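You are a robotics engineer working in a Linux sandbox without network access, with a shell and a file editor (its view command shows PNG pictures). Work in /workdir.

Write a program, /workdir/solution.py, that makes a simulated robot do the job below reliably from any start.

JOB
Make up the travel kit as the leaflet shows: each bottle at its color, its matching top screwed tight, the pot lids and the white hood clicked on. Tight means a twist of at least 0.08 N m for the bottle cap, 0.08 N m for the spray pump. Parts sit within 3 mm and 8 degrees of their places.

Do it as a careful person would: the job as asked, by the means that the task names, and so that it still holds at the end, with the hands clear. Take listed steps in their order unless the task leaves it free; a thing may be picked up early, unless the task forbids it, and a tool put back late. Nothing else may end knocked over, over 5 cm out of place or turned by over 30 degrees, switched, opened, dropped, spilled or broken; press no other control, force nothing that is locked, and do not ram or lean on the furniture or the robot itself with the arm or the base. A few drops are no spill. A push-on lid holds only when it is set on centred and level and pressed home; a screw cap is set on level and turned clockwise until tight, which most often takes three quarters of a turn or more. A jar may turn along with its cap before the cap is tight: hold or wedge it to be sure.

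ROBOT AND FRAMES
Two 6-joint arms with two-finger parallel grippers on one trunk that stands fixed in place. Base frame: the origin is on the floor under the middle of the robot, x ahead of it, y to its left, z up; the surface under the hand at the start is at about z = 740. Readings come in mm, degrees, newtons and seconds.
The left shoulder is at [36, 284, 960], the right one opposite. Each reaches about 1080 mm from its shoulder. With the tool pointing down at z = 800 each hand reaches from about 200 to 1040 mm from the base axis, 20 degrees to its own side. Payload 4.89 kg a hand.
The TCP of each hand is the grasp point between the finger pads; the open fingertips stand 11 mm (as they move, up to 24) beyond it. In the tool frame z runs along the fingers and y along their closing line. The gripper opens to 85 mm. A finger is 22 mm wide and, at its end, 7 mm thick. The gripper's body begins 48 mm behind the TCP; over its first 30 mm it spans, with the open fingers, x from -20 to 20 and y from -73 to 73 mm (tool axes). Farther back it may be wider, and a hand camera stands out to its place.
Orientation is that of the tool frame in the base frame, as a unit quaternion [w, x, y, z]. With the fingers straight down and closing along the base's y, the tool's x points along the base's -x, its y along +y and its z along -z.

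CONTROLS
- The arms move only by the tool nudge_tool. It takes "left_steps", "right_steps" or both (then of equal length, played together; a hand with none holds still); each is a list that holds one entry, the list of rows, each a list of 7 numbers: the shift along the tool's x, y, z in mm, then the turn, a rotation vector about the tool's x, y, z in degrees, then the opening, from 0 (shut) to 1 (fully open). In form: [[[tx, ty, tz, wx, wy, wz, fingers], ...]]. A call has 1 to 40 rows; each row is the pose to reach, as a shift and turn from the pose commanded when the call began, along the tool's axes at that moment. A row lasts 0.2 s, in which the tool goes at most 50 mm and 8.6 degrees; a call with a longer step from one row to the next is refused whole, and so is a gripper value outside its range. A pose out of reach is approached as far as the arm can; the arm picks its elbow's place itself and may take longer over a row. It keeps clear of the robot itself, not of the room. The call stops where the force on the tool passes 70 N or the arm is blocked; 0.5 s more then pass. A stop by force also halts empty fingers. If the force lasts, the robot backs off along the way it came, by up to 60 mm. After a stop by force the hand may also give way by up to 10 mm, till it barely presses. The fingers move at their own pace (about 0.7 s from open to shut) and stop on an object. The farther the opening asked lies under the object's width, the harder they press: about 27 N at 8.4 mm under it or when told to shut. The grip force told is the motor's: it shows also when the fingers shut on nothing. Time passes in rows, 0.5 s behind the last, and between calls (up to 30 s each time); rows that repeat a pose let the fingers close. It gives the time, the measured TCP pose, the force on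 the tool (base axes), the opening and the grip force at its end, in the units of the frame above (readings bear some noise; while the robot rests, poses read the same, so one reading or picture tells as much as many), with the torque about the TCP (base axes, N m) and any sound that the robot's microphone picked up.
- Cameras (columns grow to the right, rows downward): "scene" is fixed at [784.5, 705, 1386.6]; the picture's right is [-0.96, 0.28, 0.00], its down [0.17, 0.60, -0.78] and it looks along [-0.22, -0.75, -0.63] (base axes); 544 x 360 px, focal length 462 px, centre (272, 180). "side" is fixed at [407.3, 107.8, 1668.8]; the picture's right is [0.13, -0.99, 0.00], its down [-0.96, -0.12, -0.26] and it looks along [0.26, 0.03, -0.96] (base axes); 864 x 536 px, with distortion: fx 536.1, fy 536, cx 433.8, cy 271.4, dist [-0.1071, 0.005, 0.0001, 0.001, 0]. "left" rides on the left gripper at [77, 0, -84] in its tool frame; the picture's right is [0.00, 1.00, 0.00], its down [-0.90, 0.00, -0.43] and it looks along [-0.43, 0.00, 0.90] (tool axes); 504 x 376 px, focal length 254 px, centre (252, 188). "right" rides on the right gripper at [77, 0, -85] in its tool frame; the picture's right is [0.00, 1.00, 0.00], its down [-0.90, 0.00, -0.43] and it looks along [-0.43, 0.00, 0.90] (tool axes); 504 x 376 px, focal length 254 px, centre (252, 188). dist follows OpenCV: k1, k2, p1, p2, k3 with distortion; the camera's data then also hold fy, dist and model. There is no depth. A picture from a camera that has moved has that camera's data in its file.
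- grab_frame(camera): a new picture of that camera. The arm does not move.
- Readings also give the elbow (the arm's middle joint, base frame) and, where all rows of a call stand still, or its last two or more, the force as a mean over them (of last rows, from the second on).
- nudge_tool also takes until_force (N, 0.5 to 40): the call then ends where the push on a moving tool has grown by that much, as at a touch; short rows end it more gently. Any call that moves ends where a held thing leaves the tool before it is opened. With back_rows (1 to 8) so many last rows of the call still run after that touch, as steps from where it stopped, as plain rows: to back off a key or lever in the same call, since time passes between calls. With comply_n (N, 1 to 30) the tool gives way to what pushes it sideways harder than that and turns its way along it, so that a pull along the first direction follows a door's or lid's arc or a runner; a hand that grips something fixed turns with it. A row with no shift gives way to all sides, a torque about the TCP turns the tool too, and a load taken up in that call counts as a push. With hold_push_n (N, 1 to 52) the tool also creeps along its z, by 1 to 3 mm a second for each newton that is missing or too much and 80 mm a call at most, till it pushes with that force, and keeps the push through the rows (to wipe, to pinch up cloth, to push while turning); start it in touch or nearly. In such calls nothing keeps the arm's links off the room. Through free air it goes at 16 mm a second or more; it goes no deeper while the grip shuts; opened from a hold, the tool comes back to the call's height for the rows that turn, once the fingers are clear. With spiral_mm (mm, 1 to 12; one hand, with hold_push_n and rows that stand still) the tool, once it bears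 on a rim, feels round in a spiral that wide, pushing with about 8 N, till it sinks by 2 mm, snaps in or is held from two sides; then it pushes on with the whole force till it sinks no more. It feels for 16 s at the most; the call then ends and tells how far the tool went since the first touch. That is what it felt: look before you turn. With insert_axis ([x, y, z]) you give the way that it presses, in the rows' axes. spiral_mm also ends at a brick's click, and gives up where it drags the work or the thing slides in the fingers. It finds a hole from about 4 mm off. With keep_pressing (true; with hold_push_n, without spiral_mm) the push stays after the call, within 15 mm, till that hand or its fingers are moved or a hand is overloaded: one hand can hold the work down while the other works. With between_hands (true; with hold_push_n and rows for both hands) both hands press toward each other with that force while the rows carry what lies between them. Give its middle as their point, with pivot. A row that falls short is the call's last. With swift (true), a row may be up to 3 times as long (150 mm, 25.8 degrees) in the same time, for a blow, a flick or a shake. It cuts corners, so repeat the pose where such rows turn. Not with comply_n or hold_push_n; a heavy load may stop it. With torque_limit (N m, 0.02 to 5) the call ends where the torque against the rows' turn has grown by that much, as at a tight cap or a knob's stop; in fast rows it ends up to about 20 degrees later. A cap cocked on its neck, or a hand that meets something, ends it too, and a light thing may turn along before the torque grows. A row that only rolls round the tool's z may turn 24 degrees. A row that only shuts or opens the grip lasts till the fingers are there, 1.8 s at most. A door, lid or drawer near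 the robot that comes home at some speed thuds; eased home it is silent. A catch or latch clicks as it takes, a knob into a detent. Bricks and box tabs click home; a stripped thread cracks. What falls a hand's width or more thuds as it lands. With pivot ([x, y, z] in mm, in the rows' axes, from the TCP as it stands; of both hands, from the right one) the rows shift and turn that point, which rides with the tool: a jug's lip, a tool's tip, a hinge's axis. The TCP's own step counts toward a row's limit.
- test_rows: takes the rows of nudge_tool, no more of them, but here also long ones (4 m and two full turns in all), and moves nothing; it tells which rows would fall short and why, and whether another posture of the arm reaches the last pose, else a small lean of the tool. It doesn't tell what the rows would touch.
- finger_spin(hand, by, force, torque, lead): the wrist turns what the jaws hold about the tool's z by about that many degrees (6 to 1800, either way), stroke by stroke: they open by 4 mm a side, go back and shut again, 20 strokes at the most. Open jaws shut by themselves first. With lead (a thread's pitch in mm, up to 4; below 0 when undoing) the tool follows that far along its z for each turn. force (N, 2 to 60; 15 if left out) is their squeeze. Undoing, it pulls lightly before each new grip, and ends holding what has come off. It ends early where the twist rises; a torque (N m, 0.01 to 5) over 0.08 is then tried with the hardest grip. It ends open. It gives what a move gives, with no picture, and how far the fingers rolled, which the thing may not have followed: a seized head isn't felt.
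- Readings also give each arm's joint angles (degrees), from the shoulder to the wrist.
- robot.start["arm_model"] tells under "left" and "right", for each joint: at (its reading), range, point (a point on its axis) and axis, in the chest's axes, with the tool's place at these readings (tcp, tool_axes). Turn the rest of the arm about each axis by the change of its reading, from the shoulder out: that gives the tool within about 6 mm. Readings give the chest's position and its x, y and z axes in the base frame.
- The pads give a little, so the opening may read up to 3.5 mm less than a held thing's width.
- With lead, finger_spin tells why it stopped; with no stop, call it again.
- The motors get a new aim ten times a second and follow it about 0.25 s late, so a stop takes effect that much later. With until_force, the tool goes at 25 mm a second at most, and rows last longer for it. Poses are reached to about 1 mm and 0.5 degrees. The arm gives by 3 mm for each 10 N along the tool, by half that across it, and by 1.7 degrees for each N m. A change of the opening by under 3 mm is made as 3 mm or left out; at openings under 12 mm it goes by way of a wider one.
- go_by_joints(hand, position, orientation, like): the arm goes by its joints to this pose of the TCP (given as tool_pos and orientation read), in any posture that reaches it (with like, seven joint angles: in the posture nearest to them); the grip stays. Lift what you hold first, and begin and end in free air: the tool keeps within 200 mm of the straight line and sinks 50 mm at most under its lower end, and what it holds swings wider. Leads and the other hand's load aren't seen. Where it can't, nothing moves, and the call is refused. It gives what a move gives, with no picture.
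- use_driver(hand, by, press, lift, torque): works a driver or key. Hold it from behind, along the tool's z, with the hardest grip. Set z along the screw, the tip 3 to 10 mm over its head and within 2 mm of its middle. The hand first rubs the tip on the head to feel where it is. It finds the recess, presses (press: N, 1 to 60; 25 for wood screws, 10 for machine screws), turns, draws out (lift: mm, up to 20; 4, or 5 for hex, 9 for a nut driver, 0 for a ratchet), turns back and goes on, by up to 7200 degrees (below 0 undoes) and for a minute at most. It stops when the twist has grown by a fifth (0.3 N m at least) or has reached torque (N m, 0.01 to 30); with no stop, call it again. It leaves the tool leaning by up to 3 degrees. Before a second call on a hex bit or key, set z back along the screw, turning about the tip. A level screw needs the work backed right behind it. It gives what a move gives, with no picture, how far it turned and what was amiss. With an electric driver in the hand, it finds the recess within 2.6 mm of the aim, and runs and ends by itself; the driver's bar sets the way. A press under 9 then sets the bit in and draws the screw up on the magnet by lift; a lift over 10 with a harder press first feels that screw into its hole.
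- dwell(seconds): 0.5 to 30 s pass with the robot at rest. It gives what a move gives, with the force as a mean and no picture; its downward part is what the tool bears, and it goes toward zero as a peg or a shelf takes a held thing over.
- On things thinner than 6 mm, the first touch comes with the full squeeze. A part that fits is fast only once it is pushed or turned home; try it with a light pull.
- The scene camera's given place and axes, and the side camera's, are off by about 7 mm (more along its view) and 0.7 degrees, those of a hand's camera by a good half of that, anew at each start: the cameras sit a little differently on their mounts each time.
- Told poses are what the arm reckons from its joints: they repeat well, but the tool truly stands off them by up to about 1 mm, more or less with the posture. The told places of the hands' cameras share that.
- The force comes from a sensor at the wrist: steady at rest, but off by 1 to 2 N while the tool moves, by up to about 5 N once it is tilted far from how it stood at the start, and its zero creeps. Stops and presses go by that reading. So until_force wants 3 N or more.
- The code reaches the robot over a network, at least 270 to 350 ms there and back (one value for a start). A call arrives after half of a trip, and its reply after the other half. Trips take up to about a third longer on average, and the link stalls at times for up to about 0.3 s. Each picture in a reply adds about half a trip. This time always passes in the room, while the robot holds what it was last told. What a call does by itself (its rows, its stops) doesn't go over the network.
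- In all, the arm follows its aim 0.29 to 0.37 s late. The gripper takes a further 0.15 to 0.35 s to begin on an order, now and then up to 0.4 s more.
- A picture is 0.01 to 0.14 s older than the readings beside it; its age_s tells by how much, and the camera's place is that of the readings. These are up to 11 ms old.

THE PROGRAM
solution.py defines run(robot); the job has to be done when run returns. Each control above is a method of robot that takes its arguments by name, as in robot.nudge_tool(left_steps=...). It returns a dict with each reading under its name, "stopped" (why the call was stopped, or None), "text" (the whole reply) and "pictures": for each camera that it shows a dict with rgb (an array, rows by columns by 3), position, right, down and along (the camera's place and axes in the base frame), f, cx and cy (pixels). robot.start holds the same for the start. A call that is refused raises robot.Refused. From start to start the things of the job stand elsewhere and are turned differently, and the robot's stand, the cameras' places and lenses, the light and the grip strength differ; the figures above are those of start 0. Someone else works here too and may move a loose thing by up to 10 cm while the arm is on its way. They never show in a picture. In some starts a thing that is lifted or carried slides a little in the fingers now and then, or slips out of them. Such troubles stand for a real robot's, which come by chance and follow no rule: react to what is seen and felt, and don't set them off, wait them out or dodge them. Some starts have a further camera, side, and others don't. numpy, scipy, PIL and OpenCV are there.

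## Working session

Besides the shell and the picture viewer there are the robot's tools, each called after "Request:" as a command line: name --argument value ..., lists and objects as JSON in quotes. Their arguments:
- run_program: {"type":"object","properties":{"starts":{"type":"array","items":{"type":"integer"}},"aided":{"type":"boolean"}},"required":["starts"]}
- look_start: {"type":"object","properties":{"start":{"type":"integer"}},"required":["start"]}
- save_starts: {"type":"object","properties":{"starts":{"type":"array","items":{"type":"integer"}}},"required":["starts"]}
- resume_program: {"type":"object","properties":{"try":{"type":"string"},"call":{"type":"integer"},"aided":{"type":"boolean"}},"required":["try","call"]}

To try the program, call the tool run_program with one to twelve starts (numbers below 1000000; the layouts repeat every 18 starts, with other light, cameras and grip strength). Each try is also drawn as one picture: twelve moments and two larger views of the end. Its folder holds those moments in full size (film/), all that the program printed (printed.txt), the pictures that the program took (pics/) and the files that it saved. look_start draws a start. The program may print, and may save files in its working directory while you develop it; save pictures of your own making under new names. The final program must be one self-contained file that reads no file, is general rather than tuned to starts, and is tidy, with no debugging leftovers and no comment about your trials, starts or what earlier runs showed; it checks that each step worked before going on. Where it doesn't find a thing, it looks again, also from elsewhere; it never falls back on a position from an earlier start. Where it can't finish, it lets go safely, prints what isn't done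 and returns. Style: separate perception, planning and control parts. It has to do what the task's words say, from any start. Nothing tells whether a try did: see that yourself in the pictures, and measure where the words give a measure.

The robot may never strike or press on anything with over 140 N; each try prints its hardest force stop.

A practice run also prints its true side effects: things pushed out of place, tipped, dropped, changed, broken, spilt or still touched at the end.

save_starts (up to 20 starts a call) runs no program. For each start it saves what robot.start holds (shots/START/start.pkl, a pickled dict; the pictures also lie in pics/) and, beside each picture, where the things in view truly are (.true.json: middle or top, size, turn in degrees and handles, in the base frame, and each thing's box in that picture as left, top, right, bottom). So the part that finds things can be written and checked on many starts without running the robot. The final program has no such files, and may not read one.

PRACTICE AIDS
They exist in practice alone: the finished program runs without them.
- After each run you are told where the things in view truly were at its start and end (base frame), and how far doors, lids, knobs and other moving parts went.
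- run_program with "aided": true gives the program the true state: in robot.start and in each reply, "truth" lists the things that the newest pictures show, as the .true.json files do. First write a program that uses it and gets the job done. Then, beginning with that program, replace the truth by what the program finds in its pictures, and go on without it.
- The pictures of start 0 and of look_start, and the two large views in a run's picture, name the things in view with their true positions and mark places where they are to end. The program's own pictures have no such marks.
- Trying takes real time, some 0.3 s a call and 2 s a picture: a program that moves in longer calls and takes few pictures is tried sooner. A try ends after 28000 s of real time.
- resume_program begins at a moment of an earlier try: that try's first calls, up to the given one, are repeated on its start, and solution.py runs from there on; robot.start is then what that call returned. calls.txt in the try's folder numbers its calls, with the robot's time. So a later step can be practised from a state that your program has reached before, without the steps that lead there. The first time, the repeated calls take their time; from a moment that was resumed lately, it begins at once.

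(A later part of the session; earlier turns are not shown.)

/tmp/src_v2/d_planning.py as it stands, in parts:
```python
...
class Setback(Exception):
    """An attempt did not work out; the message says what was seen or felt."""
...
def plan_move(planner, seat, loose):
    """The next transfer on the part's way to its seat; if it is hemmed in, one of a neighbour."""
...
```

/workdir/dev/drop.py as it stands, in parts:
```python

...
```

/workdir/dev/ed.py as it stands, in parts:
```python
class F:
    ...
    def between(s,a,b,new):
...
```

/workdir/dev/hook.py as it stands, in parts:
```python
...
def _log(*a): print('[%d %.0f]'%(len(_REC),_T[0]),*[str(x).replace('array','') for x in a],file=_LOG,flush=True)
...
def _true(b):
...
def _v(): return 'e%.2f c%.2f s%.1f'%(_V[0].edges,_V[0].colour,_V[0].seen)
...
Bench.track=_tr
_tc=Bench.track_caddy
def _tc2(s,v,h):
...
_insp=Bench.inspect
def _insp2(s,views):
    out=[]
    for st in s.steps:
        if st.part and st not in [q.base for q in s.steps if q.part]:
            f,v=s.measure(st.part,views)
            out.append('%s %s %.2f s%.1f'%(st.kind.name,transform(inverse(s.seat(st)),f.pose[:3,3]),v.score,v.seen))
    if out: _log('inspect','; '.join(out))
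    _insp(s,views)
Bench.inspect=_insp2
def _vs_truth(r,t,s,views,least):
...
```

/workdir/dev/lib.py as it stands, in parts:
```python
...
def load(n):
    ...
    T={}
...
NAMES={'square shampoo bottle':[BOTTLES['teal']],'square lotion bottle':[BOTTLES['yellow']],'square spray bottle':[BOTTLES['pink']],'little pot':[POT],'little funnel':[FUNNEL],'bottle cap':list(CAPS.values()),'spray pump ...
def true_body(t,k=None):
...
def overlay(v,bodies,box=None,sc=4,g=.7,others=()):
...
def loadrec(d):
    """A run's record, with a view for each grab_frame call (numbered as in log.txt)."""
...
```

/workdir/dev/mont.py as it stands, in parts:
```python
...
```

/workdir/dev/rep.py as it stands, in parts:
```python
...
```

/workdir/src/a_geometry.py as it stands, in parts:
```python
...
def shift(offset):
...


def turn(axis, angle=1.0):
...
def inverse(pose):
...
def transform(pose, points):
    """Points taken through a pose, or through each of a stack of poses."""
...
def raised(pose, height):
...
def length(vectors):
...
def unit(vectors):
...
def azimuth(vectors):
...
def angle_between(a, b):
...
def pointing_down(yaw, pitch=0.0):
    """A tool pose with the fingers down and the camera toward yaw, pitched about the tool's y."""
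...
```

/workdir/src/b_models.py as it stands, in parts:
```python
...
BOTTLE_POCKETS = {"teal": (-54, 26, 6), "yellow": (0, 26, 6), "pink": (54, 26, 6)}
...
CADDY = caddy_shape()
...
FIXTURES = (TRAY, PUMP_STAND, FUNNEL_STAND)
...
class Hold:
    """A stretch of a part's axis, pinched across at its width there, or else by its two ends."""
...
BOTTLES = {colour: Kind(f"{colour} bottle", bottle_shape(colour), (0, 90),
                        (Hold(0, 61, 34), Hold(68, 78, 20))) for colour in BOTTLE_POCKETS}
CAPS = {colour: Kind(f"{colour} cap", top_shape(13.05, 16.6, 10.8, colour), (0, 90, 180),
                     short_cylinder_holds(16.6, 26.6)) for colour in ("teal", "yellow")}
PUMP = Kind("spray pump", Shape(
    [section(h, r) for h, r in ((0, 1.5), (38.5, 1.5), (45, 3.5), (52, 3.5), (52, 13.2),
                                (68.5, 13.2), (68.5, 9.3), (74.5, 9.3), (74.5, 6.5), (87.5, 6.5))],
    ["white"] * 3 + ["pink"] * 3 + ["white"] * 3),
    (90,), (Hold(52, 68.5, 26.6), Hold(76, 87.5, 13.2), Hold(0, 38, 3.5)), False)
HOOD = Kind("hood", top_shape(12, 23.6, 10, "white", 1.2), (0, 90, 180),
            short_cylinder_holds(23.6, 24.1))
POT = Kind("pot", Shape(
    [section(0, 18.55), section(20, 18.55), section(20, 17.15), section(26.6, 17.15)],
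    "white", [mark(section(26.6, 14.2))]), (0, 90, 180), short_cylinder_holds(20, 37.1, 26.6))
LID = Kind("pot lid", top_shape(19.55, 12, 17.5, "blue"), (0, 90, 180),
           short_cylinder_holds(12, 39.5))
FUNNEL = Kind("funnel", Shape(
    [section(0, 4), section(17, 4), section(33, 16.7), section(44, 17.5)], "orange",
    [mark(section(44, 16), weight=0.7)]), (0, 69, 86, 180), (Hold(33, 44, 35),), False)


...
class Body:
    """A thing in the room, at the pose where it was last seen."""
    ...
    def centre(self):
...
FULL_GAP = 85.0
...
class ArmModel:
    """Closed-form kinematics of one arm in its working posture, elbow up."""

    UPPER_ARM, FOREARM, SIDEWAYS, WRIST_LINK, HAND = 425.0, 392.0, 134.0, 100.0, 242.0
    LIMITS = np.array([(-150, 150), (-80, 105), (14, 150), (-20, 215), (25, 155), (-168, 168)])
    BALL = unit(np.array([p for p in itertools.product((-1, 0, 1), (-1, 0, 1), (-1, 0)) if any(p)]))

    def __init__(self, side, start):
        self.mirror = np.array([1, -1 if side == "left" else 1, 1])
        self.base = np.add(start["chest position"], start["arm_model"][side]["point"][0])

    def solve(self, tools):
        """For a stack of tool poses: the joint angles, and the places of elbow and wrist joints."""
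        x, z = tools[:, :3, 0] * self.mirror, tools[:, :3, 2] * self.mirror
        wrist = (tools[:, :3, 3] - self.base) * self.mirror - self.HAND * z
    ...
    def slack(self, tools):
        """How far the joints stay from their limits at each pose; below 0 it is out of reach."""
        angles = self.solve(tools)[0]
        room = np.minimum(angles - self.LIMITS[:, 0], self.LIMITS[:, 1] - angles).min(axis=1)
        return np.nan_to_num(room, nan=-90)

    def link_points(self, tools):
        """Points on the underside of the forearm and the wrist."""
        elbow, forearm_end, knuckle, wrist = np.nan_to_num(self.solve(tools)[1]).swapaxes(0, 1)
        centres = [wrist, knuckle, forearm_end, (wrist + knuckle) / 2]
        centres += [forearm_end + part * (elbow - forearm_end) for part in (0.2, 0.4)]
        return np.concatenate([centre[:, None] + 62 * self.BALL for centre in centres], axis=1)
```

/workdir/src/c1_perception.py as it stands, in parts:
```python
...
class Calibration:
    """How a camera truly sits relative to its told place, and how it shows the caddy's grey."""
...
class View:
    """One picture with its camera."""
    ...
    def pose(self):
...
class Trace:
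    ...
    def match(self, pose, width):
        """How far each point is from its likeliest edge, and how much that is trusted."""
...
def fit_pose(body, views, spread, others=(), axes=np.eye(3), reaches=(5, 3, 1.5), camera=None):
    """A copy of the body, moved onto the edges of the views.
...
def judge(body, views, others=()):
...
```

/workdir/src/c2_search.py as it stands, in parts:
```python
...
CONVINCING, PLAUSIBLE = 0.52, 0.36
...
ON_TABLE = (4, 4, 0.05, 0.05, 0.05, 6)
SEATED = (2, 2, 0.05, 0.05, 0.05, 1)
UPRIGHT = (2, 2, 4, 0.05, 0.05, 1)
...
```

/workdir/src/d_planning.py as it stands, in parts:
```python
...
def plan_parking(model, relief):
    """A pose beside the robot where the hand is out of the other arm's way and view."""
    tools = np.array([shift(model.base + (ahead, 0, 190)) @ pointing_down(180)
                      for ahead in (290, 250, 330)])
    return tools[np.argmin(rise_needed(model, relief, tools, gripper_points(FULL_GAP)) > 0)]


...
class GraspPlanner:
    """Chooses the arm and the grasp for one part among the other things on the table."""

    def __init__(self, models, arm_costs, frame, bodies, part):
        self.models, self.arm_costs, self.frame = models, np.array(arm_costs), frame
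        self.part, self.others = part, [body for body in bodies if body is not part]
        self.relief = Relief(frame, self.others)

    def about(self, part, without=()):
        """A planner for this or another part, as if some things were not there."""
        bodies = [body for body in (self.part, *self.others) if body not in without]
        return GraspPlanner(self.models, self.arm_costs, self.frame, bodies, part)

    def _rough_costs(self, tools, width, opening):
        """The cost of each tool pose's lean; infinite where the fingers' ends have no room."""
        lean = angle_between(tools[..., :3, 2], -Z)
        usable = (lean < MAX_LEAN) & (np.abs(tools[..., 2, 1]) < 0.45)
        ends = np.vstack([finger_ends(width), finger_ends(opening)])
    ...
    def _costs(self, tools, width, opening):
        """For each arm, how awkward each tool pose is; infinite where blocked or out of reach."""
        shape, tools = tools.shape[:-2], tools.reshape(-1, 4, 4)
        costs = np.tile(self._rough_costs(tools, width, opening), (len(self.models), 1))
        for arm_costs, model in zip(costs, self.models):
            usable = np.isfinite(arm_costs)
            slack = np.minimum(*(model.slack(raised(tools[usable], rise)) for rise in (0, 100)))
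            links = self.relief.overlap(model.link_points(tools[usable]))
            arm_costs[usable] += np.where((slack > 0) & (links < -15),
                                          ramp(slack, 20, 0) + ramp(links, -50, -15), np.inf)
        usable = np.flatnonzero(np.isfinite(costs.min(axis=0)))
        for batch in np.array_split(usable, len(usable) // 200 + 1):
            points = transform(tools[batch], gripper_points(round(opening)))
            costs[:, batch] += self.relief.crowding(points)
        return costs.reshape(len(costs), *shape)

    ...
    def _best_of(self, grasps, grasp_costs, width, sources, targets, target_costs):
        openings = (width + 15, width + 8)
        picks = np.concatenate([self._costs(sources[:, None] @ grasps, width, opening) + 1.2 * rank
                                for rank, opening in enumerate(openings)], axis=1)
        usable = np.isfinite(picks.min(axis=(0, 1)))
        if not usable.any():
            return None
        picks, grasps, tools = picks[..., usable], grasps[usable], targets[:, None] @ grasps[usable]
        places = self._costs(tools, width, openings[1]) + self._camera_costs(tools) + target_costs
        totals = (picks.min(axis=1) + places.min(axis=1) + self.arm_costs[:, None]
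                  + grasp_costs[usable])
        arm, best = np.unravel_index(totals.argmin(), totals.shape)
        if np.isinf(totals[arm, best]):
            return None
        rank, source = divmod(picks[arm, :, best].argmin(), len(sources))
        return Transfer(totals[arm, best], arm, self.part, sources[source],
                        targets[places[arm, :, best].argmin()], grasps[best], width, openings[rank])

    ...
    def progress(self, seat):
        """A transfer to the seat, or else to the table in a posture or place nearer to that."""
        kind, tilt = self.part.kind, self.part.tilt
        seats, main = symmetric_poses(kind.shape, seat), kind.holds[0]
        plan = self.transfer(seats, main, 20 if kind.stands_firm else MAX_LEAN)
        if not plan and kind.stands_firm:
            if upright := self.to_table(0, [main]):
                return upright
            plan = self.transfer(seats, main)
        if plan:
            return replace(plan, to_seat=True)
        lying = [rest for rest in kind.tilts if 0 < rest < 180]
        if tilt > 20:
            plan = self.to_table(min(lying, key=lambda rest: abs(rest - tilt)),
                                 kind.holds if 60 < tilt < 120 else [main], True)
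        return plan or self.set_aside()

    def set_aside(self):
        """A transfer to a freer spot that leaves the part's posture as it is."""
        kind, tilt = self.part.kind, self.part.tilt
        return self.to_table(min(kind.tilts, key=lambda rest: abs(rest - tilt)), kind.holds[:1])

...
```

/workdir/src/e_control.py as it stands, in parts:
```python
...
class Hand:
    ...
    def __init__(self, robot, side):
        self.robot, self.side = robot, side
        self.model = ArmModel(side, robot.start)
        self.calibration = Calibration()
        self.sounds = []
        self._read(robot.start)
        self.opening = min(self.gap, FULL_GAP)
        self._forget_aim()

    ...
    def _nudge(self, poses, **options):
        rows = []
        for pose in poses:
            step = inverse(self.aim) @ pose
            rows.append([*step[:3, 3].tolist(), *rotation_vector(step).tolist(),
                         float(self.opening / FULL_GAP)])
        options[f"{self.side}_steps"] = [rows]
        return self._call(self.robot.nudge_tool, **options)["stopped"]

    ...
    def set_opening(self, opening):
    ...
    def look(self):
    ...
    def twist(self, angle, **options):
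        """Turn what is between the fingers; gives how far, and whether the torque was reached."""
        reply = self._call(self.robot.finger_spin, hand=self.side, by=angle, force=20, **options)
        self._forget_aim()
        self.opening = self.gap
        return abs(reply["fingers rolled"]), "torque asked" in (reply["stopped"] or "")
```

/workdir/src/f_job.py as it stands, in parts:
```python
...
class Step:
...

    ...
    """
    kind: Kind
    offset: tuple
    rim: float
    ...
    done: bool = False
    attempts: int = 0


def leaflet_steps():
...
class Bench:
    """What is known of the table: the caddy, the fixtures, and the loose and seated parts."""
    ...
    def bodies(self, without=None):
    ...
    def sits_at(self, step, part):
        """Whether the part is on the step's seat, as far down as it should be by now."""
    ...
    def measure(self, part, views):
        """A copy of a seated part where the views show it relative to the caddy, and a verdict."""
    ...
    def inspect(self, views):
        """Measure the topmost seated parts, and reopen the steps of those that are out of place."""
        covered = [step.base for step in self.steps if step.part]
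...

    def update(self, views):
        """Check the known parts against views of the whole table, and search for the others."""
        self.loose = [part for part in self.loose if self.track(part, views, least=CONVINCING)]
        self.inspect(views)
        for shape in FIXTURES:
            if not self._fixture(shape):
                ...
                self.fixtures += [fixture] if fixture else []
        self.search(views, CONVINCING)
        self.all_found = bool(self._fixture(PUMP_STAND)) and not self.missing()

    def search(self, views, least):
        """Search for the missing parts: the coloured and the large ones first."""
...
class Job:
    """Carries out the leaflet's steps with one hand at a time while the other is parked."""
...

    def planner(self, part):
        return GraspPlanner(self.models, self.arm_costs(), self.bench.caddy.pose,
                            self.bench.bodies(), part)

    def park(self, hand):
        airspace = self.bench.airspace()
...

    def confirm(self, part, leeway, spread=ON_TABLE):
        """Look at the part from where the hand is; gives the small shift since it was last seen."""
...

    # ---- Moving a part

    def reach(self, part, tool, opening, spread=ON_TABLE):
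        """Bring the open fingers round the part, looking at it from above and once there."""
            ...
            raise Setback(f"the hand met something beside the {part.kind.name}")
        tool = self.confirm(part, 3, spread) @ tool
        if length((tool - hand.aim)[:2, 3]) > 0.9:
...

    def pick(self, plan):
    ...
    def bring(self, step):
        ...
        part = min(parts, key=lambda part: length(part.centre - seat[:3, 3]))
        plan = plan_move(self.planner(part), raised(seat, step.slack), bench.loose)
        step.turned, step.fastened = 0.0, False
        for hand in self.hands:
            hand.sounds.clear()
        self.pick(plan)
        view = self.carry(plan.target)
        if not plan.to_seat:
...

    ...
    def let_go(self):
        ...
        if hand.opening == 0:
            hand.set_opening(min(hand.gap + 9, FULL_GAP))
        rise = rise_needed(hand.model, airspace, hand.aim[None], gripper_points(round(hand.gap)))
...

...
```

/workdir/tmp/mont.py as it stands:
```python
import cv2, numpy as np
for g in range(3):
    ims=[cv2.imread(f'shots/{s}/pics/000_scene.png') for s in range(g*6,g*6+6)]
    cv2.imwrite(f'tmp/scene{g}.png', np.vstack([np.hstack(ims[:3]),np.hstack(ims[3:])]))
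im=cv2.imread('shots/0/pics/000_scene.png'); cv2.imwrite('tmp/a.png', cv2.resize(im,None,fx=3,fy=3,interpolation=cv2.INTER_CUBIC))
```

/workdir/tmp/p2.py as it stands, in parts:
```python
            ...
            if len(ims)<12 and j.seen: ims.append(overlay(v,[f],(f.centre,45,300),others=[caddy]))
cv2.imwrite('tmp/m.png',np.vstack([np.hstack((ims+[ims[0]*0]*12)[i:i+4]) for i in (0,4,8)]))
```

```bash
cd /workdir; cat > tmp/mk_conf.py <<'EOF'
exec(open('/workdir/dev/lib.py').read())
import re,os
KN={k.name:k for k in [*BOTTLES.values(),*CAPS.values(),PUMP,HOOD,POT,LID,FUNNEL]}
TN={'bottle':'bottle','cap':'bottle cap','pump':'spray pump','hood':'pump hood','pot':'little pot','lid':'pot lid','funnel':'funnel'}
out=[]
for d in ['018_start50','018_start52','018_start53','018_start57','017_start36','017_start42','017_start44','017_start49']:
    st,rec,V,caddy=loadrec(d); L=open(f'runs/{d}/log.txt').read().split('\n'); state=0; seen=set()
    for l in L:
        if 'PLAN' in l: state=2; continue
        m=re.match(r'\[(\d+) \d+\]   track (.*?) (True|False) ',l)
        if m and state:
            state-=1; n=int(m[1]); k=KN[m[2]]; v=V.get(n)
            if v is None: continue
            ts=[t for t in v.truth if t['name'].endswith(TN[m[2].split()[-1]])]
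            if not ts: continue
            t=min(ts,key=lambda t:length((np.array(t['centre'])-v.tool[:3,3])[:2]))
            if length((np.array(t['centre'])-v.tool[:3,3])[:2])>45: continue
            key=(m[2],tuple(np.round(np.array(t['centre'])/5)),state)
            if key in seen: continue
            seen.add(key)
            oth=[(q['name'],q['centre'],q['yaw'],q['tilt']) for q in v.truth if q['name'] in NAMES and q is not t]
            out.append(dict(d=d,n=n,state=state,kind=m[2],t=t,oth=oth,pic=rec[n-1][2]['pictures'][v.side],cal=(v.calibration.correction,v.calibration.grey),tool=v.tool,gap=v.gap,caddy=caddy.pose))
pickle.dump(out,open('tmp/conf.pkl','wb')); print(len(out))
EOF
python3 tmp/mk_conf.py
cat > tmp/conf.py <<'EOF'
exec(open('/workdir/dev/lib.py').read())
KN={k.name:k for k in [*BOTTLES.values(),*CAPS.values(),PUMP,HOOD,POT,LID,FUNNEL]}
D=pickle.load(open('tmp/conf.pkl','rb')); rng=np.random.default_rng(0); R=[]
for e in D:
    v=View(e['pic'],Calibration(*e['cal']),e['tool'],e['gap']); tb=true_body(e['t'],KN[e['kind']])
    oth=[Body(CADDY,e['caddy'])]+[true_body(dict(name=n,centre=c,yaw=y,tilt=t)) for n,c,y,t in e['oth']]
    b=Body(tb.shape,shift((*rng.normal(size=2),e['caddy'][2,3]-740))@tb.pose,tb.kind)
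    s=b.centre-v.pose[:3,3]; el=90-angle_between(s,-Z); ax=turn(Z,azimuth(s))[:3,:3]; r=[el,e['state']]
    for sp in (ON_TABLE,(4,4,1.5,.05,.05,6),(2,2,1,.05,.05,6),(.05,4,3,.05,.05,6),(1,4,1,.05,.05,6)):
        f=fit_pose(b,[v],sp,oth,ax); j=judge(f,[v],oth); r+=[*((f.centre-tb.centre)@ax)[:2],j.edges,j.colour,j.seen]
    R.append(r)
R=np.array(R); np.save('tmp/conf.npy',R)
for lo,hi in ((-20,15),(15,25),(25,35),(35,50),(50,91)):
    m=(R[:,0]>=lo)&(R[:,0]<hi)&(R[:,6]>0); print(lo,hi,m.sum(),' | '.join('%.1f/%.1f %.1f e%.2f'%(np.sqrt((R[m,2+5*k]**2).mean()),np.abs(R[m,2+5*k]).max(),np.sqrt((R[m,3+5*k]**2).mean()),R[m,4+5*k].mean()) for k in range(5)))
k=1
for e,r in zip(D,R):
    if r[4+5*k]<.5 or r[5+5*k]<.5: print(e['d'],e['n'],e['kind'],e['t']['tilt'],r[:2],r[2+5*k:7+5*k])
EOF
python3 tmp/conf.py
```

```text
292
-20 15 4 8.4/12.2 0.5 e0.59 | 4.6/8.8 0.4 e0.69 | 3.5/6.6 0.4 e0.68 | 0.9/1.3 0.3 e0.69 | 1.6/2.8 0.4 e0.67
15 25 8 4.6/9.1 0.8 e0.62 | 2.2/4.7 0.4 e0.67 | 1.7/3.1 0.4 e0.67 | 1.3/2.8 0.4 e0.64 | 1.4/3.2 0.4 e0.67
25 35 2 1.4/1.7 0.2 e0.50 | 3.9/5.5 0.4 e0.56 | 2.0/2.9 0.4 e0.56 | 0.7/0.7 0.2 e0.54 | 0.6/0.9 0.0 e0.54
35 50 13 2.1/3.4 0.7 e0.58 | 1.7/4.7 0.8 e0.62 | 1.3/3.6 0.7 e0.62 | 0.8/1.8 0.6 e0.61 | 1.0/2.6 0.7 e0.62
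50 91 264 1.3/4.9 0.9 e0.70 | 1.1/4.8 0.9 e0.72 | 1.1/4.9 0.9 e0.72 | 0.9/3.3 0.9 e0.66 | 1.0/3.3 0.9 e0.72
018_start50 348 spray pump 110 [45.18  1.  ] [-0.02 -1.72  0.3   0.82  0.79]
018_start50 351 spray pump 110 [29.17  0.  ] [-5.51  0.61  0.23  0.69  0.78]
018_start50 464 pot 61 [77.7  1. ] [ 1.62 -1.35  0.33  0.98  0.73]
018_start50 467 pot 61 [71.8  0. ] [ 0.85 -1.37  0.31  0.72  0.75]
018_start50 683 funnel 68 [85.28  1.  ] [ 2.   -0.58  0.07  0.61  1.  ]
018_start50 686 funnel 68 [83.93  0.  ] [0.9  3.21 0.08 0.57 0.8 ]
018_start52 179 pink bottle 90 [86.8  1. ] [0.23 4.79 0.25 0.41 0.62]
018_start52 182 pink bottle 90 [85.63  0.  ] [-0.51  1.93  0.33  0.41  0.57]
018_start52 399 spray pump 90 [75.95  1.  ] [ 0.12 -1.35  0.16  0.13  0.82]
018_start52 402 spray pump 90 [70.65  0.  ] [0.13 0.05 0.2  0.1  0.81]
018_start53 250 teal cap 180 [21.05  0.  ] [-2.23  2.44  0.    0.    0.  ]
018_start53 485 spray pump 90 [82.55  1.  ] [-0.79 -0.73  0.18  0.19  0.84]
018_start53 488 spray pump 90 [79.04  0.  ] [-0.73  1.49  0.15  0.19  0.82]
018_start53 508 spray pump 90 [83.08  1.  ] [-1.47  4.84  0.17  0.18  0.83]
018_start53 511 spray pump 90 [79.48  0.  ] [-1.79  1.98  0.12  0.19  0.82]
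018_start53 604 pot 90 [83.14  1.  ] [-0.77 -0.39  0.42  0.99  0.91]
018_start53 607 pot 90 [81.12  0.  ] [-1.   -0.05  0.43  0.94  0.91]
018_start53 678 pot 90 [12.05  0.  ] [2.06 0.64 0.6  0.21 0.86]
018_start53 1039 funnel 68 [45.82  1.  ] [1.93 1.72 0.1  0.75 1.  ]
018_start53 1042 funnel 68 [18.03  0.  ] [ 4.73 -0.94  0.19  0.59  0.82]
018_start57 379 spray pump 83 [61.53  1.  ] [0.68 0.17 0.13 0.11 0.83]
018_start57 382 spray pump 83 [50.1  0. ] [-2.63  1.99  0.1   0.27  0.61]
018_start57 395 spray pump 90 [84.77  1.  ] [-0.62 -3.68  0.17  0.15  0.84]
018_start57 398 spray pump 90 [80.65  0.  ] [-2.4  -1.55  0.13  0.19  0.82]
018_start57 498 pot 90 [15.6  0. ] [-2.15 -0.36  0.78  0.29  0.83]
017_start44 344 funnel 68 [86.13  1.  ] [-4.76  2.76  0.09  0.6   1.  ]
017_start44 347 funnel 68 [83.36  0.  ] [ 1.22 -0.53  0.03  0.49  1.  ]
017_start49 158 spray pump 90 [81.1  1. ] [ 1.02 -0.07  0.16  0.37  0.83]
017_start49 161 spray pump 90 [77.32  0.  ] [-2.43  2.81  0.13  0.31  0.82]
```

```bash
cd /workdir; cp -r src /tmp/src_v3; cat > tmp/e1.py <<'EOF'
import sys; sys.path.insert(0,'/workdir/dev'); from ed import F
with F('b_models.py') as f:
    f.rep('''(Hold(0, 61, 34), Hold(68, 78, 20))) for colour in BOTTLE_POCKETS}''',
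'''(Hold(0, 61, 34), Hold(68, 78, 20), Hold(0, 78, 78, by_ends=True)))
           for colour in BOTTLE_POCKETS}''')
    f.rep('''    (90,), (Hold(52''','''    (90, 180), (Hold(52''')
    f.rep('''(0, 69, 86, 180), (Hold(33, 44, 35),), False)''','''(0, 69, 86, 180),
    (Hold(33, 44, 35), Hold(0, 16, 8)), False)''')
    f.rep('''    BALL = unit(''','''    # From the arm's base, with y toward the other arm: where the hand is parked, and the shoulder.
    PARKING, SHOULDER = np.array([290, 0, 190]), np.array([63, 120, 0])
    BALL = unit(''')
    f.rep('''start["arm_model"][side]["point"][0])
''','''start["arm_model"][side]["point"][0])
        other = start["arm_model"]["right" if side == "left" else "left"]["point"][0]
        self.keep_out = [(np.add(start["chest position"], other) + place * self.mirror * (1, -1, 1),
                          radius) for place, radius in ((self.SHOULDER, 185), (self.PARKING, 220))]
''')
    f.between('''        """How far the joints stay from''','''    def link_points''','''        """How far the arm stays from its limits and the other arm; below 0 it is out of reach."""
        angles, joints = self.solve(tools)
        rooms = [angles - self.LIMITS[:, 0], self.LIMITS[:, 1] - angles]
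        rooms += [(length(joints - centre) - radius) / 5 for centre, radius in self.keep_out]
        return np.nan_to_num(np.hstack(rooms).min(axis=1), nan=-90)

''')
with F('c2_search.py') as f:
    f.rep('''SEATED = (2''','''CLOSE_BY = (1, 1, 1, 0.05, 0.05, 6)
SEATED = (2''')
with F('d_planning.py') as f:
    f.rep('''    tools = np.array([shift(model.base + (ahead, 0, 190)) @ pointing_down(180)
                      for ahead in (290, 250, 330)])''','''    tools = np.array([shift(model.base + model.PARKING + X * ahead) @ pointing_down(180)
                      for ahead in (0, -40, 40)])''')
    f.rep('''    """Chooses the arm and the grasp for one part among the other things on the table."""

    def __init__(self, models, arm_costs, frame, bodies, part):
        self.models, self.arm_costs, self.frame = models, np.array(arm_costs), frame
''','''    """Chooses the arm and the grasp for one part among the other things on the table.

    tried are the tool poses of earlier attempts, which are avoided where there is a choice.
    """

    def __init__(self, models, arm_costs, frame, bodies, part, tried=()):
        self.models, self.arm_costs, self.frame = models, np.array(arm_costs), frame
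        self.tried = tried
''')
    f.rep('''self.frame, bodies, part)

    def _rough''','''self.frame, bodies, part, self.tried)

    def _rough''')
    f.rep('''        for arm_costs, model in zip(costs''','''        for pose in self.tried:
            costs += 2.0 * ((length(tools[:, :3, 3] - pose[:3, 3]) < 15)
                            & (length(tools[:, :3, :3] - pose[:3, :3]).max(axis=1) < 0.35))
        for arm_costs, model in zip(costs''')
    f.rep('''        openings = (width + 15, width + 8)
''','''        openings = np.minimum((width + 15, width + 8), FULL_GAP)
''')
    f.rep('''abs(rest - tilt)), kind.holds[:1])''','''abs(rest - tilt)),
                             kind.holds if 60 < tilt < 120 else kind.holds[:1])''')
with F('e_control.py') as f:
    f.rep("float(self.opening / FULL_GAP)]","float(min(self.opening / FULL_GAP, 1))]")
    f.rep("self.opening = min(self.gap, FULL_GAP)","self.opening = self.gap")
with F('f_job.py') as f:
    f.rep('''    attempts: int = 0
''','''    attempts: int = 0
    tried: list = field(default_factory=list)
''')
    f.rep('''    def planner(self, part):''','''    def planner(self, part, tried=()):''')
    f.rep('''self.bench.bodies(), part)

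    def park''','''self.bench.bodies(), part, tried)

    def park''')
    f.rep('''plan_move(self.planner(part), raised(seat, step.slack), bench.loose)
''','''plan_move(self.planner(part, step.tried), raised(seat, step.slack), bench.loose)
        step.tried += [plan.source @ plan.grasp, plan.target @ plan.grasp]
''')
    f.rep("hand.set_opening(min(hand.gap + 9, FULL_GAP))","hand.set_opening(hand.gap + 9)")
    f.between('''    def confirm(''','''    # ---- Moving a part''','''    def confirm(self, part, leeway, spread):
        """Look at the part from where the hand is; gives the small shift since it was last seen.

        So close to the hand its colour may be lost in shade, and from low down it may be hidden.
        """
        views, others = [self.hand.look()], self.bench.bodies(without=part)
        seen = fit_pose(part, views, spread, others)
        verdict = judge(seen, views, others)
        if verdict.seen < 0.4:
            return np.eye(4)
        if max(verdict.score, verdict.edges - 0.15) < PLAUSIBLE:
            raise Setback(f"the {part.kind.name} is not where it was")
        if length(seen.centre - part.centre) > leeway:
            raise Setback(f"the {part.kind.name} has shifted")
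        before, part.pose = part.pose, raised(seen.pose, part.centre[2] - seen.centre[2])
        return part.pose @ inverse(before)

''')
    f.rep("def reach(self, part, tool, opening, spread=ON_TABLE):","def reach(self, part, tool, opening, spread=CLOSE_BY):")
    f.rep("self.confirm(part, 3, spread)","self.confirm(part, 4, spread)")
    f.rep('''        self.inspect(views)
        for shape in FIXTURES''','''        for shape in FIXTURES''')
    f.rep('''        self.search(views, CONVINCING)
        self.all_found''','''        self.search(views, CONVINCING)
        if self.inspect(views):
            self.search(views, CONVINCING)
        self.all_found''')
    f.between('''        """Measure the topmost seated parts''','''    def update(''','''        """Measure the topmost seated parts; reopens and gives the steps that are out of place."""
        covered, reopened = [step.base for step in self.steps if step.part], []
        for step in self.steps:
            if step.part and step not in covered:
                part, verdict = self.measure(step.part, views)
                if verdict.seen > 1 and (verdict.score < PLAUSIBLE or not self.sits_at(step, part)):
                    step.part, step.done, self.surveyed = None, False, False
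                    reopened.append(step)
        return reopened

''')
EOF
python3 tmp/e1.py
python3 - <<'EOF'
s=open('/workdir/dev/hook.py').read()
s=s.replace("    _insp(s,views)\n","    return _insp(s,views)\n")
s=s.replace("_tc=Bench.track_caddy","""_cf=Job.confirm
def _cf2(s,part,*a):
    c=part.centre
    try: return _cf(s,part,*a)
    finally: _log('  track',part.kind.name,'confirm',_v(),'d',part.centre-c,_true(part))
Job.confirm=_cf2
_tc=Bench.track_caddy""")
open('/workdir/dev/hook.py','w').write(s)
EOF
export OMP_NUM_THREADS=1; python3 dev/sim.py all 2>&1 | cut -c1-200 | tail -16;  time python3 dev/sim.py 1 240 2>&1 | cut -c1-150
```

```text
2 1.3 | 1.3 | 1.3 | 1.8 | 2.4 | 6.2 | 1.6 | 3.1 | 3.1 | 3.3 | 3.3 | 3.7 2s
3 0.9 | 1.3 | 1.3 | 1.8 | 2.4 | 2.9 | 1.6 | 3.1 | 3.1 | 3.3 | 3.3 | 3.7 2s
4 1.3 | 1.3 | 1.3 | 1.8 | 2.1 | st90/4:5.2 6.8 | 1.6 | 3.1 | 3.1 | 3.3 | 3.3 | 3.7 2s
5 1.3 | 1.3 | 1.3 | 1.8 | 2.1 | 2.7 | 3.1 | 3.1 | 3.1 | 3.3 | 3.3 | 3.7 2s
6 3.4 | 1.3 | 1.3 | 1.8 | 2.1 | 2.7 | 1.6 | 3.1 | 3.1 | 3.3 | 3.3 | 3.7 2s
7 1.3 | 1.8 | 1.3 | 1.8 | 2.1 | 2.7 | 1.6 | 3.1 | 3.1 | 3.3 | 3.3 | 3.7 2s
8 1.1 | 1.3 | 1.5 | 3.4 | 2.1 | 7.0 | 1.9 | 3.1 | 3.1 | 3.3 | 3.3 | 3.7 1s
9 0.8 | 1.3 | 1.3 | 1.8 | 2.1 | 7.9 | 1.9 | 3.1 | 3.1 | 3.3 | 3.3 | 3.7 1s
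10 0.8 | 1.3 | 1.3 | 1.8 | 3.0 | st90/4:4.4 6.8 | 1.9 | 3.1 | 3.1 | 3.3 | 3.3 | 3.7 2s
11 1.7 | 1.3 | 1.3 | 1.8 | 2.1 | 2.7 | 3.1 | 3.1 | 3.1 | 3.3 | 3.3 | 3.7 2s
12 1.1 | 1.3 | 1.3 | 1.8 | 2.1 | st90/4:5.2 6.8 | 2.2 | 3.1 | 3.1 | 3.3 | 3.3 | 3.7 2s
13 0.8 | 1.3 | 1.3 | 1.8 | 2.7 | st90/27:2.7 6.8 | 1.7 | 3.1 | 3.1 | 3.3 | 3.3 | 3.7 2s
14 1.0 | 1.3 | 1.3 | 1.8 | 2.1 | 7.0 | 1.6 | 3.1 | 3.1 | 3.3 | 3.4 | 3.7 2s
15 0.8 | 1.3 | 1.3 | 1.8 | 2.6 | st90/4:4.8 6.7 | 1.6 | 3.1 | 3.1 | 3.3 | 3.3 | 3.7 2s
16 1.3 | 1.3 | 1.3 | 1.8 | 2.2 | st90/27:3.5 6.8 | 2.2 | 3.1 | 3.1 | 3.3 | 3.3 | 3.7 2s
17 0.8 | 1.3 | 1.3 | 5.3 | 2.6 | 7.2 | 1.9 | 3.1 | 3.1 | 3.3 | 3.3 | 3.7 2s
L8 teal cap at [-232.  -16.   13.] tilt 90 az -53: FAIL 1s
L1 teal bottle at [-167.   73.   17.] tilt 90 az 3: FAIL 1s
L4 funnel at [-383.  -87.   22.] tilt 180 az 75: FAIL 1s
{'teal cap': 1, 'teal bottle': 1, 'funnel': 1} 3 of 240
real	1m37.458s
user	1m33.884s
sys	0m3.242s
```

```bash
cd /workdir; cat > tmp/e2.py <<'EOF'
import sys; sys.path.insert(0,'/workdir/dev'); from ed import F
with F('f_job.py') as f:
    f.rep('''        step.tried += [plan.source @ plan.grasp, plan.target @ plan.grasp]
''','')
    f.rep('''        self.pick(plan)
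''','''        step.tried.append(plan.source @ plan.grasp)
        self.pick(plan)
        step.tried.append(plan.target @ plan.grasp)
''')
EOF
python3 tmp/e2.py; cat > tmp/p1.py <<'EOF'
exec(open('/workdir/dev/lib.py').read())
st,P,out=pickle.load(open('runs/019_start52/probe.pkl','rb'))
M={s:ArmModel(s,st) for s in ('left','right')}
for s,r,t in out:
    J=M[s].solve(r)[1]; k=min((length(J-c)-rad).min() for c,rad in M[s].keep_out)
    if k<15 or 'meet' in t: print(s,round(k),t[:90])
EOF
python3 tmp/p1.py; echo 'ATTEMPTS=6' >> dev/drop.py; python3 dev/build.py dev/hook.py dev/drop.py
```

```text
right -30 every row is in reach
right -31 every row is in reach
right -47 every row is in reach
left 9 every row is in reach
left -30 every row is in reach
left -3 every row is in reach
left -26 left hand would fall short: row 17, 18, 19, 20 (row 17: joint 6 at its end (1 is at the sh
left 6 every row is in reach
right 7 every row is in reach
left -57 every row is in reach
right 2 every row is in reach
left -30 every row is in reach
left -129 left hand would fall short: row 18, 19 (row 18: the arm would meet the other arm; short by
left -41 every row is in reach
right 12 every row is in reach
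left -41 every row is in reach
right -24 every row is in reach
left 6 every row is in reach
left 8 every row is in reach
right -3 every row is in reach
right 11 every row is in reach
right -2 every row is in reach
left -19 every row is in reach
right -21 every row is in reach
left -84 left hand would fall short: row 18, 19, 20 (row 18: the arm would meet the other arm; shor
left -25 every row is in reach
left -3 every row is in reach
left -67 left hand would fall short: row 19, 20 (row 19: joint 6 at its end (1 is at the shoulder);
left -4 every row is in reach
left -10 every row is in reach
```

Request:
run_program --starts '[52,53,57]' --aided true

```text
start 52: the program ran to its end; ended at 1693 s after 726 calls; force stops 0; side effects: none; picture: runs/020_start52/film.png
truly, at the start (base frame, mm): square shampoo bottle middle [775.0, 66.0, 779.0], turned -137.0 degrees; square lotion bottle middle [622.0, 96.0, 779.0], turned 26.0 degrees; square spray bottle middle [694.0, 14.0, 779.0], turned -127.0 degrees; little pot middle [686.0, 217.0, 753.0], turned 77.0 degrees; little pot middle [580.0, 144.0, 753.0], turned 12.0 degrees; little funnel middle [534.0, 47.0, 762.0], turned 165.0 degrees; bottle cap middle [394.0, -117.0, 748.0], turned -39.0 degrees; bottle cap middle [496.0, 107.0, 748.0], turned 74.0 degrees; spray pump middle [460.0, -159.0, 753.0], turned -68.0 degrees; pump hood middle [525.0, -183.0, 752.0], turned 106.0 degrees; pot lid middle [370.0, 15.0, 746.0], turned 52.0 degrees; pot lid middle [409.0, -39.0, 746.0], turned 93.0 degrees; filter cap middle [877.0, 272.0, 884.0], turned -70.0 degrees; travel kit leaflet middle [717.0, -181.0, 873.0], turned -135.0 degrees; blow-dryer body middle [925.0, 289.0, 813.0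], turned -70.0 degrees; kit caddy middle [578.0, -42.0, 754.0], turned -135.0 degrees
truly, at the end (base frame, mm): square shampoo bottle middle [634.0, -20.0, 785.0], turned -45.0 degrees; square lotion bottle middle [596.0, -59.0, 785.0], turned 133.0 degrees; square spray bottle middle [558.0, -97.0, 785.0], turned -47.0 degrees; little pot middle [519.0, -57.0, 771.0], turned 31.0 degrees; little pot middle [595.0, 20.0, 771.0], turned -126.0 degrees; little funnel middle [497.0, -13.0, 752.0], turned 134.0 degrees; bottle cap middle [634.0, -20.0, 821.0], turned 148.0 degrees; bottle cap middle [596.0, -59.0, 821.0], turned 49.0 degrees; spray pump middle [558.0, -97.0, 804.0], turned -101.0 degrees; pump hood middle [546.0, -197.0, 752.0], turned -66.0 degrees; pot lid middle [519.0, -57.0, 784.0], turned 24.0 degrees; pot lid middle [595.0, 20.0, 784.0], turned -99.0 degrees
teal bottle: dropped on purpose
yellow bottle: dropped on purpose
pink bottle: dropped on purpose
teal cap: dropped on purpose
yellow cap: dropped on purpose
spray pump: dropped on purpose
hood: dropped on purpose
hood: the hood cannot be taken as it lies
hood: the hood cannot be taken as it lies
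hood: the hood cannot be taken as it lies
hood: the hood cannot be taken as it lies
hood: the hood cannot be taken as it lies
pot: dropped on purpose
pot: dropped on purpose
pot lid: dropped on purpose
pot lid: dropped on purpose
funnel: dropped on purpose
funnel: the funnel cannot be taken as it lies
funnel: the funnel cannot be taken as it lies
funnel: the funnel cannot be taken as it lies
funnel: the funnel cannot be taken as it lies
funnel: the funnel cannot be taken as it lies
Not done: hood, funnel
cpu 125

start 53: the program ran to its end; ended at 1991 s after 808 calls; force stops 0; side effects: tk spray top on the floor; picture: runs/020_start53/film.png
truly, at the start (base frame, mm): square shampoo bottle middle [802.0, 38.0, 779.0], turned -119.0 degrees; square lotion bottle middle [680.0, 83.0, 779.0], turned 54.0 degrees; square spray bottle middle [737.0, 23.0, 779.0], turned -145.0 degrees; little pot middle [654.0, 150.0, 753.0], turned 144.0 degrees; little pot middle [544.0, 110.0, 753.0], turned -138.0 degrees; little funnel middle [568.0, 34.0, 762.0], turned 144.0 degrees; bottle cap middle [452.0, -220.0, 748.0], turned 50.0 degrees; bottle cap middle [520.0, -152.0, 748.0], turned 112.0 degrees; spray pump middle [411.0, -100.0, 753.0], turned -52.0 degrees; pump hood middle [546.0, -191.0, 752.0], turned -130.0 degrees; pot lid middle [463.0, -20.0, 746.0], turned 2.0 degrees; pot lid middle [364.0, -36.0, 746.0], turned -5.0 degrees; travel kit leaflet middle [752.0, -216.0, 873.0], turned -135.0 degrees; kit caddy middle [613.0, -77.0, 754.0], turned -135.0 degrees; filter cap middle [912.0, 236.0, 884.0], turned -70.0 degrees; scrap tray middle [841.0, 123.0, 753.0], turned -135.0 degrees
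truly, at the end (base frame, mm): square shampoo bottle middle [668.0, -56.0, 785.0], turned 135.0 degrees; square lotion bottle middle [631.0, -95.0, 785.0], turned 44.0 degrees; square spray bottle middle [593.0, -134.0, 785.0], turned -135.0 degrees; little pot middle [552.0, -94.0, 771.0], turned 50.0 degrees; little pot middle [628.0, -18.0, 771.0], turned 28.0 degrees; little funnel middle [590.0, -56.0, 775.0], turned -116.0 degrees; bottle cap middle [668.0, -56.0, 821.0], turned -115.0 degrees; bottle cap middle [631.0, -95.0, 821.0], turned -149.0 degrees; spray pump middle [405.0, -123.0, 13.0], turned -62.0 degrees; pump hood middle [546.0, -191.0, 752.0], turned -130.0 degrees; pot lid middle [628.0, -18.0, 784.0], turned 107.0 degrees; pot lid middle [552.0, -94.0, 784.0], turned -81.0 degrees
teal bottle: dropped on purpose
teal bottle: the teal bottle is not where it was
yellow bottle: dropped on purpose
pink bottle: dropped on purpose
teal cap: dropped on purpose
yellow cap: dropped on purpose
spray pump: dropped on purpose
spray pump: no spray pump is in sight
spray pump: no spray pump is in sight
spray pump: no spray pump is in sight
spray pump: no spray pump is in sight
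spray pump: no spray pump is in sight
pot: dropped on purpose
pot: dropped on purpose
pot lid: dropped on purpose
pot lid: dropped on purpose
funnel: dropped on purpose
Not done: spray pump, hood
cpu 281

start 57: the program ran to its end; ended at 1486 s after 652 calls; force stops 0; side effects: none; picture: runs/020_start57/film.png
truly, at the start (base frame, mm): square shampoo bottle middle [831.0, 3.0, 779.0], turned -140.0 degrees; square lotion bottle middle [670.0, 67.0, 779.0], turned -152.0 degrees; square spray bottle middle [751.0, -31.0, 779.0], turned -143.0 degrees; little pot middle [598.0, 2.0, 753.0], turned -132.0 degrees; little pot middle [565.0, 59.0, 753.0], turned 168.0 degrees; little funnel middle [786.0, 162.0, 762.0], turned 66.0 degrees; bottle cap middle [506.0, -5.0, 748.0], turned 90.0 degrees; bottle cap middle [590.0, -228.0, 748.0], turned -33.0 degrees; spray pump middle [544.0, -288.0, 788.0], turned -135.0 degrees; pump hood middle [526.0, -216.0, 752.0], turned -142.0 degrees; pot lid middle [532.0, -61.0, 746.0], turned 45.0 degrees; pot lid middle [474.0, -145.0, 746.0], turned 111.0 degrees; travel kit leaflet middle [788.0, -252.0, 873.0], turned -135.0 degrees; kit caddy middle [648.0, -112.0, 754.0], turned -135.0 degrees
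truly, at the end (base frame, mm): square shampoo bottle middle [704.0, -91.0, 785.0], turned -135.0 degrees; square lotion bottle middle [665.0, -130.0, 785.0], turned 136.0 degrees; square spray bottle middle [627.0, -168.0, 785.0], turned -45.0 degrees; little pot middle [664.0, -53.0, 771.0], turned 41.0 degrees; little pot middle [587.0, -129.0, 771.0], turned 45.0 degrees; little funnel middle [626.0, -90.0, 775.0], turned 37.0 degrees; bottle cap middle [704.0, -91.0, 821.0], turned 129.0 degrees; bottle cap middle [665.0, -130.0, 821.0], turned -107.0 degrees; spray pump middle [586.0, -289.0, 762.0], turned 93.0 degrees; pump hood middle [526.0, -216.0, 752.0], turned -142.0 degrees; pot lid middle [664.0, -54.0, 785.0], turned 91.0 degrees; pot lid middle [587.0, -129.0, 784.0], turned 44.0 degrees
teal bottle: dropped on purpose
yellow bottle: dropped on purpose
pink bottle: dropped on purpose
teal cap: dropped on purpose
yellow cap: dropped on purpose
spray pump: dropped on purpose
spray pump: the spray pump cannot be taken as it lies
spray pump: the spray pump cannot be taken as it lies
spray pump: the spray pump cannot be taken as it lies
spray pump: the spray pump cannot be taken as it lies
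spray pump: the spray pump cannot be taken as it lies
pot: dropped on purpose
pot: dropped on purpose
pot: the pot is not where it was
pot lid: dropped on purpose
pot lid: dropped on purpose
funnel: dropped on purpose
Not done: spray pump, hood
cpu 105
```

```bash
cd /workdir; python3 dev/rep.py 020 | cut -c1-150 | grep -v "survey\|STAGE" | awk '{k=$0; sub(/\[[0-9]+ [0-9]+\]/,"",k); if (c[k]++<1) print}' | grep -v "DROP.*bottle\|DROP.*cap\|DROP pot"| head -50; for d in 52 57; do grep -B3 "cannot be" runs/020_start$d/log.txt | grep survey | cut -c1-330 | sed -n '1p;$p'; done
```

```text
== 020_start52 [723 1682 ['Not done: hood, funnel', 'cpu 125']
   [65 148] TRUTH square shampoo bottle true [-215. 65. 41.] t0; got (([11., 3., -2.]), 0) | (spray pump t90 ok)
   [330 817] DROP spray pump row 13 at [ 71. 23. 136.]
   [397 1028] DROP hood row 9 at [100. 46. 90.]
   [412 1054] SETBACK the hood cannot be taken as it lies
   [500 1237] TRUTH little pot true [-132. -127. 15.] t0; got (([ 4., -17., -1.]), 0) | (pump hood t90 ok)
   [656 1554] DROP funnel row 9 at [ -3. -37. 96.]
   [671 1581] SETBACK the funnel cannot be taken as it lies
== 020_start53 [806 1982 ['Not done: spray pump, hood', 'cpu 281']
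   [66 148] TRUTH square shampoo bottle true [-37. 26. 48.] t61; got (([80., 92., -8.]), 0) | (spray pump t90 ok)
   [82 187] TRUTH square shampoo bottle true [-37. 26. 48.] t61; got (([ 1., 1., -3.]), 73) | (spray pump t90 ok)
   [84 203] SETBACK the teal bottle is not where it was
   [333 830] DROP spray pump row 12 at [100. -51. 82.]
   [348 855] TRUTH spray pump true [ 181. -113. -726.] t90; got None
   [364 894] SETBACK no spray pump is in sight
   [586 1461] TRUTH spray pump true [ 182. -113. -726.] t90; got None
   [707 1752] TRUTH spray pump true [ 182. -112. -726.] t90; got None
   [753 1864] DROP funnel row 9 at [ -0. -30. 125.]
   [768 1889] TRUTH (little funnel t68 ok) | spray pump true [ 180. -113. -726.] t90; got None
== 020_start57 [650 1476 ['Not done: spray pump, hood', 'cpu 105']
   [296 692] TRUTH square lotion bottle true [-1. 24. 46.] t0; got (([-0., -5., -1.]), 0)
   [329 815] DROP spray pump row 12 at [ 65. 29. 137.]
   [344 840] SETBACK the spray pump cannot be taken as it lies
   [480 1124] SETBACK the pot is not where it was
   [608 1385] DROP funnel row 10 at [-73. -47. 84.]
[412 1054] survey 12s 6 3 funnel [-31. -93.  23.] t0 0.76; pot lid [ 107. -186.    6.] t0 0.88; pot lid [ 118. -120.    6.] t0 0.87; pot [-259. -106.   14.] t0 0.75; pot [-132. -129.   14.] t0 0.71; hood [133.  89.  12.] t90 0.68 MISSING []
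[723 1682] survey 0s 6 3 hood [133.  88.  12.] t90 0.68; funnel [ 37. -77.  12.] t69 0.76 MISSING []
[344 840] survey 3s 6 3 funnel [-290.  -98.   22.] t0 0.71; pot lid [  47. -119.    6.] t0 0.73; pot lid [148. -99.   6.] t0 0.72; pot [ -61. -181.   14.] t0 0.62; pot [ -45. -117.   14.] t0 0.61; hood [161. -12.  12.] t0 0.68; spray pump [169.  82.  23.] t110 0.70 MISSING []
[396 941] survey 0s 6 3 funnel [-290.  -98.   22.] t0 0.70; pot lid [  47. -118.    7.] t0 0.79; pot lid [148. -99.   6.] t0 0.75; pot [ -61. -180.   14.] t0 0.64; pot [ -44. -117.   14.] t0 0.65; hood [161. -11.  12.] t0 0.68; spray pump [169.  83.  23.] t110 0.70 MISSING []
```

```bash
cd /workdir; cat > tmp/p3.py <<'EOF'
exec(open('/workdir/dev/lib.py').read())
ims=[]; S=[]
for d,n,kind,name in (('020_start52',412,HOOD,'hood'),('020_start52',671,FUNNEL,'funnel'),('020_start57',344,PUMP,'pump')):
    st,rec,V,caddy=loadrec(d); vs=[v for k,v in V.items() if n-14<k<=n]
    b=Bench(); b.caddy=caddy
    b.update(vs)
    p=[q for q in b.loose if q.kind is kind][0]
    loc=inverse(caddy.pose)@p.pose
    print(name,transform(inverse(caddy.pose),p.centre),loc[:3,2],[s.kind.name for s in b.steps if s.part])
    S.append((st,caddy.pose,[(FIXTURES.index(f.shape),f.pose) for f in b.fixtures],[(q.kind.name,q.pose) for q in b.bodies() if q.kind],kind.name))
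    best=sorted(vs,key=lambda v:-judge(p,[v],b.bodies(p)).seen/length(v.pose[:3,3]-p.centre))[:2]
    ims+=[overlay(v,[p],(p.centre,80,400)) for v in best]
pickle.dump(S,open('tmp/stuck.pkl','wb'))
cv2.imwrite('tmp/m.png',np.vstack([np.hstack(ims[0::2]),np.hstack(ims[1::2])]))
EOF
python3 tmp/p3.py
```

```text
hood [132.58  87.7   11.99] [-0.94  0.35  0.  ] []
funnel [ 36.75 -76.87  11.68] [ 0.88 -0.32  0.36] []
pump [169.85  81.85  22.85] [-0.91  0.24 -0.35] ['pink bottle']
```

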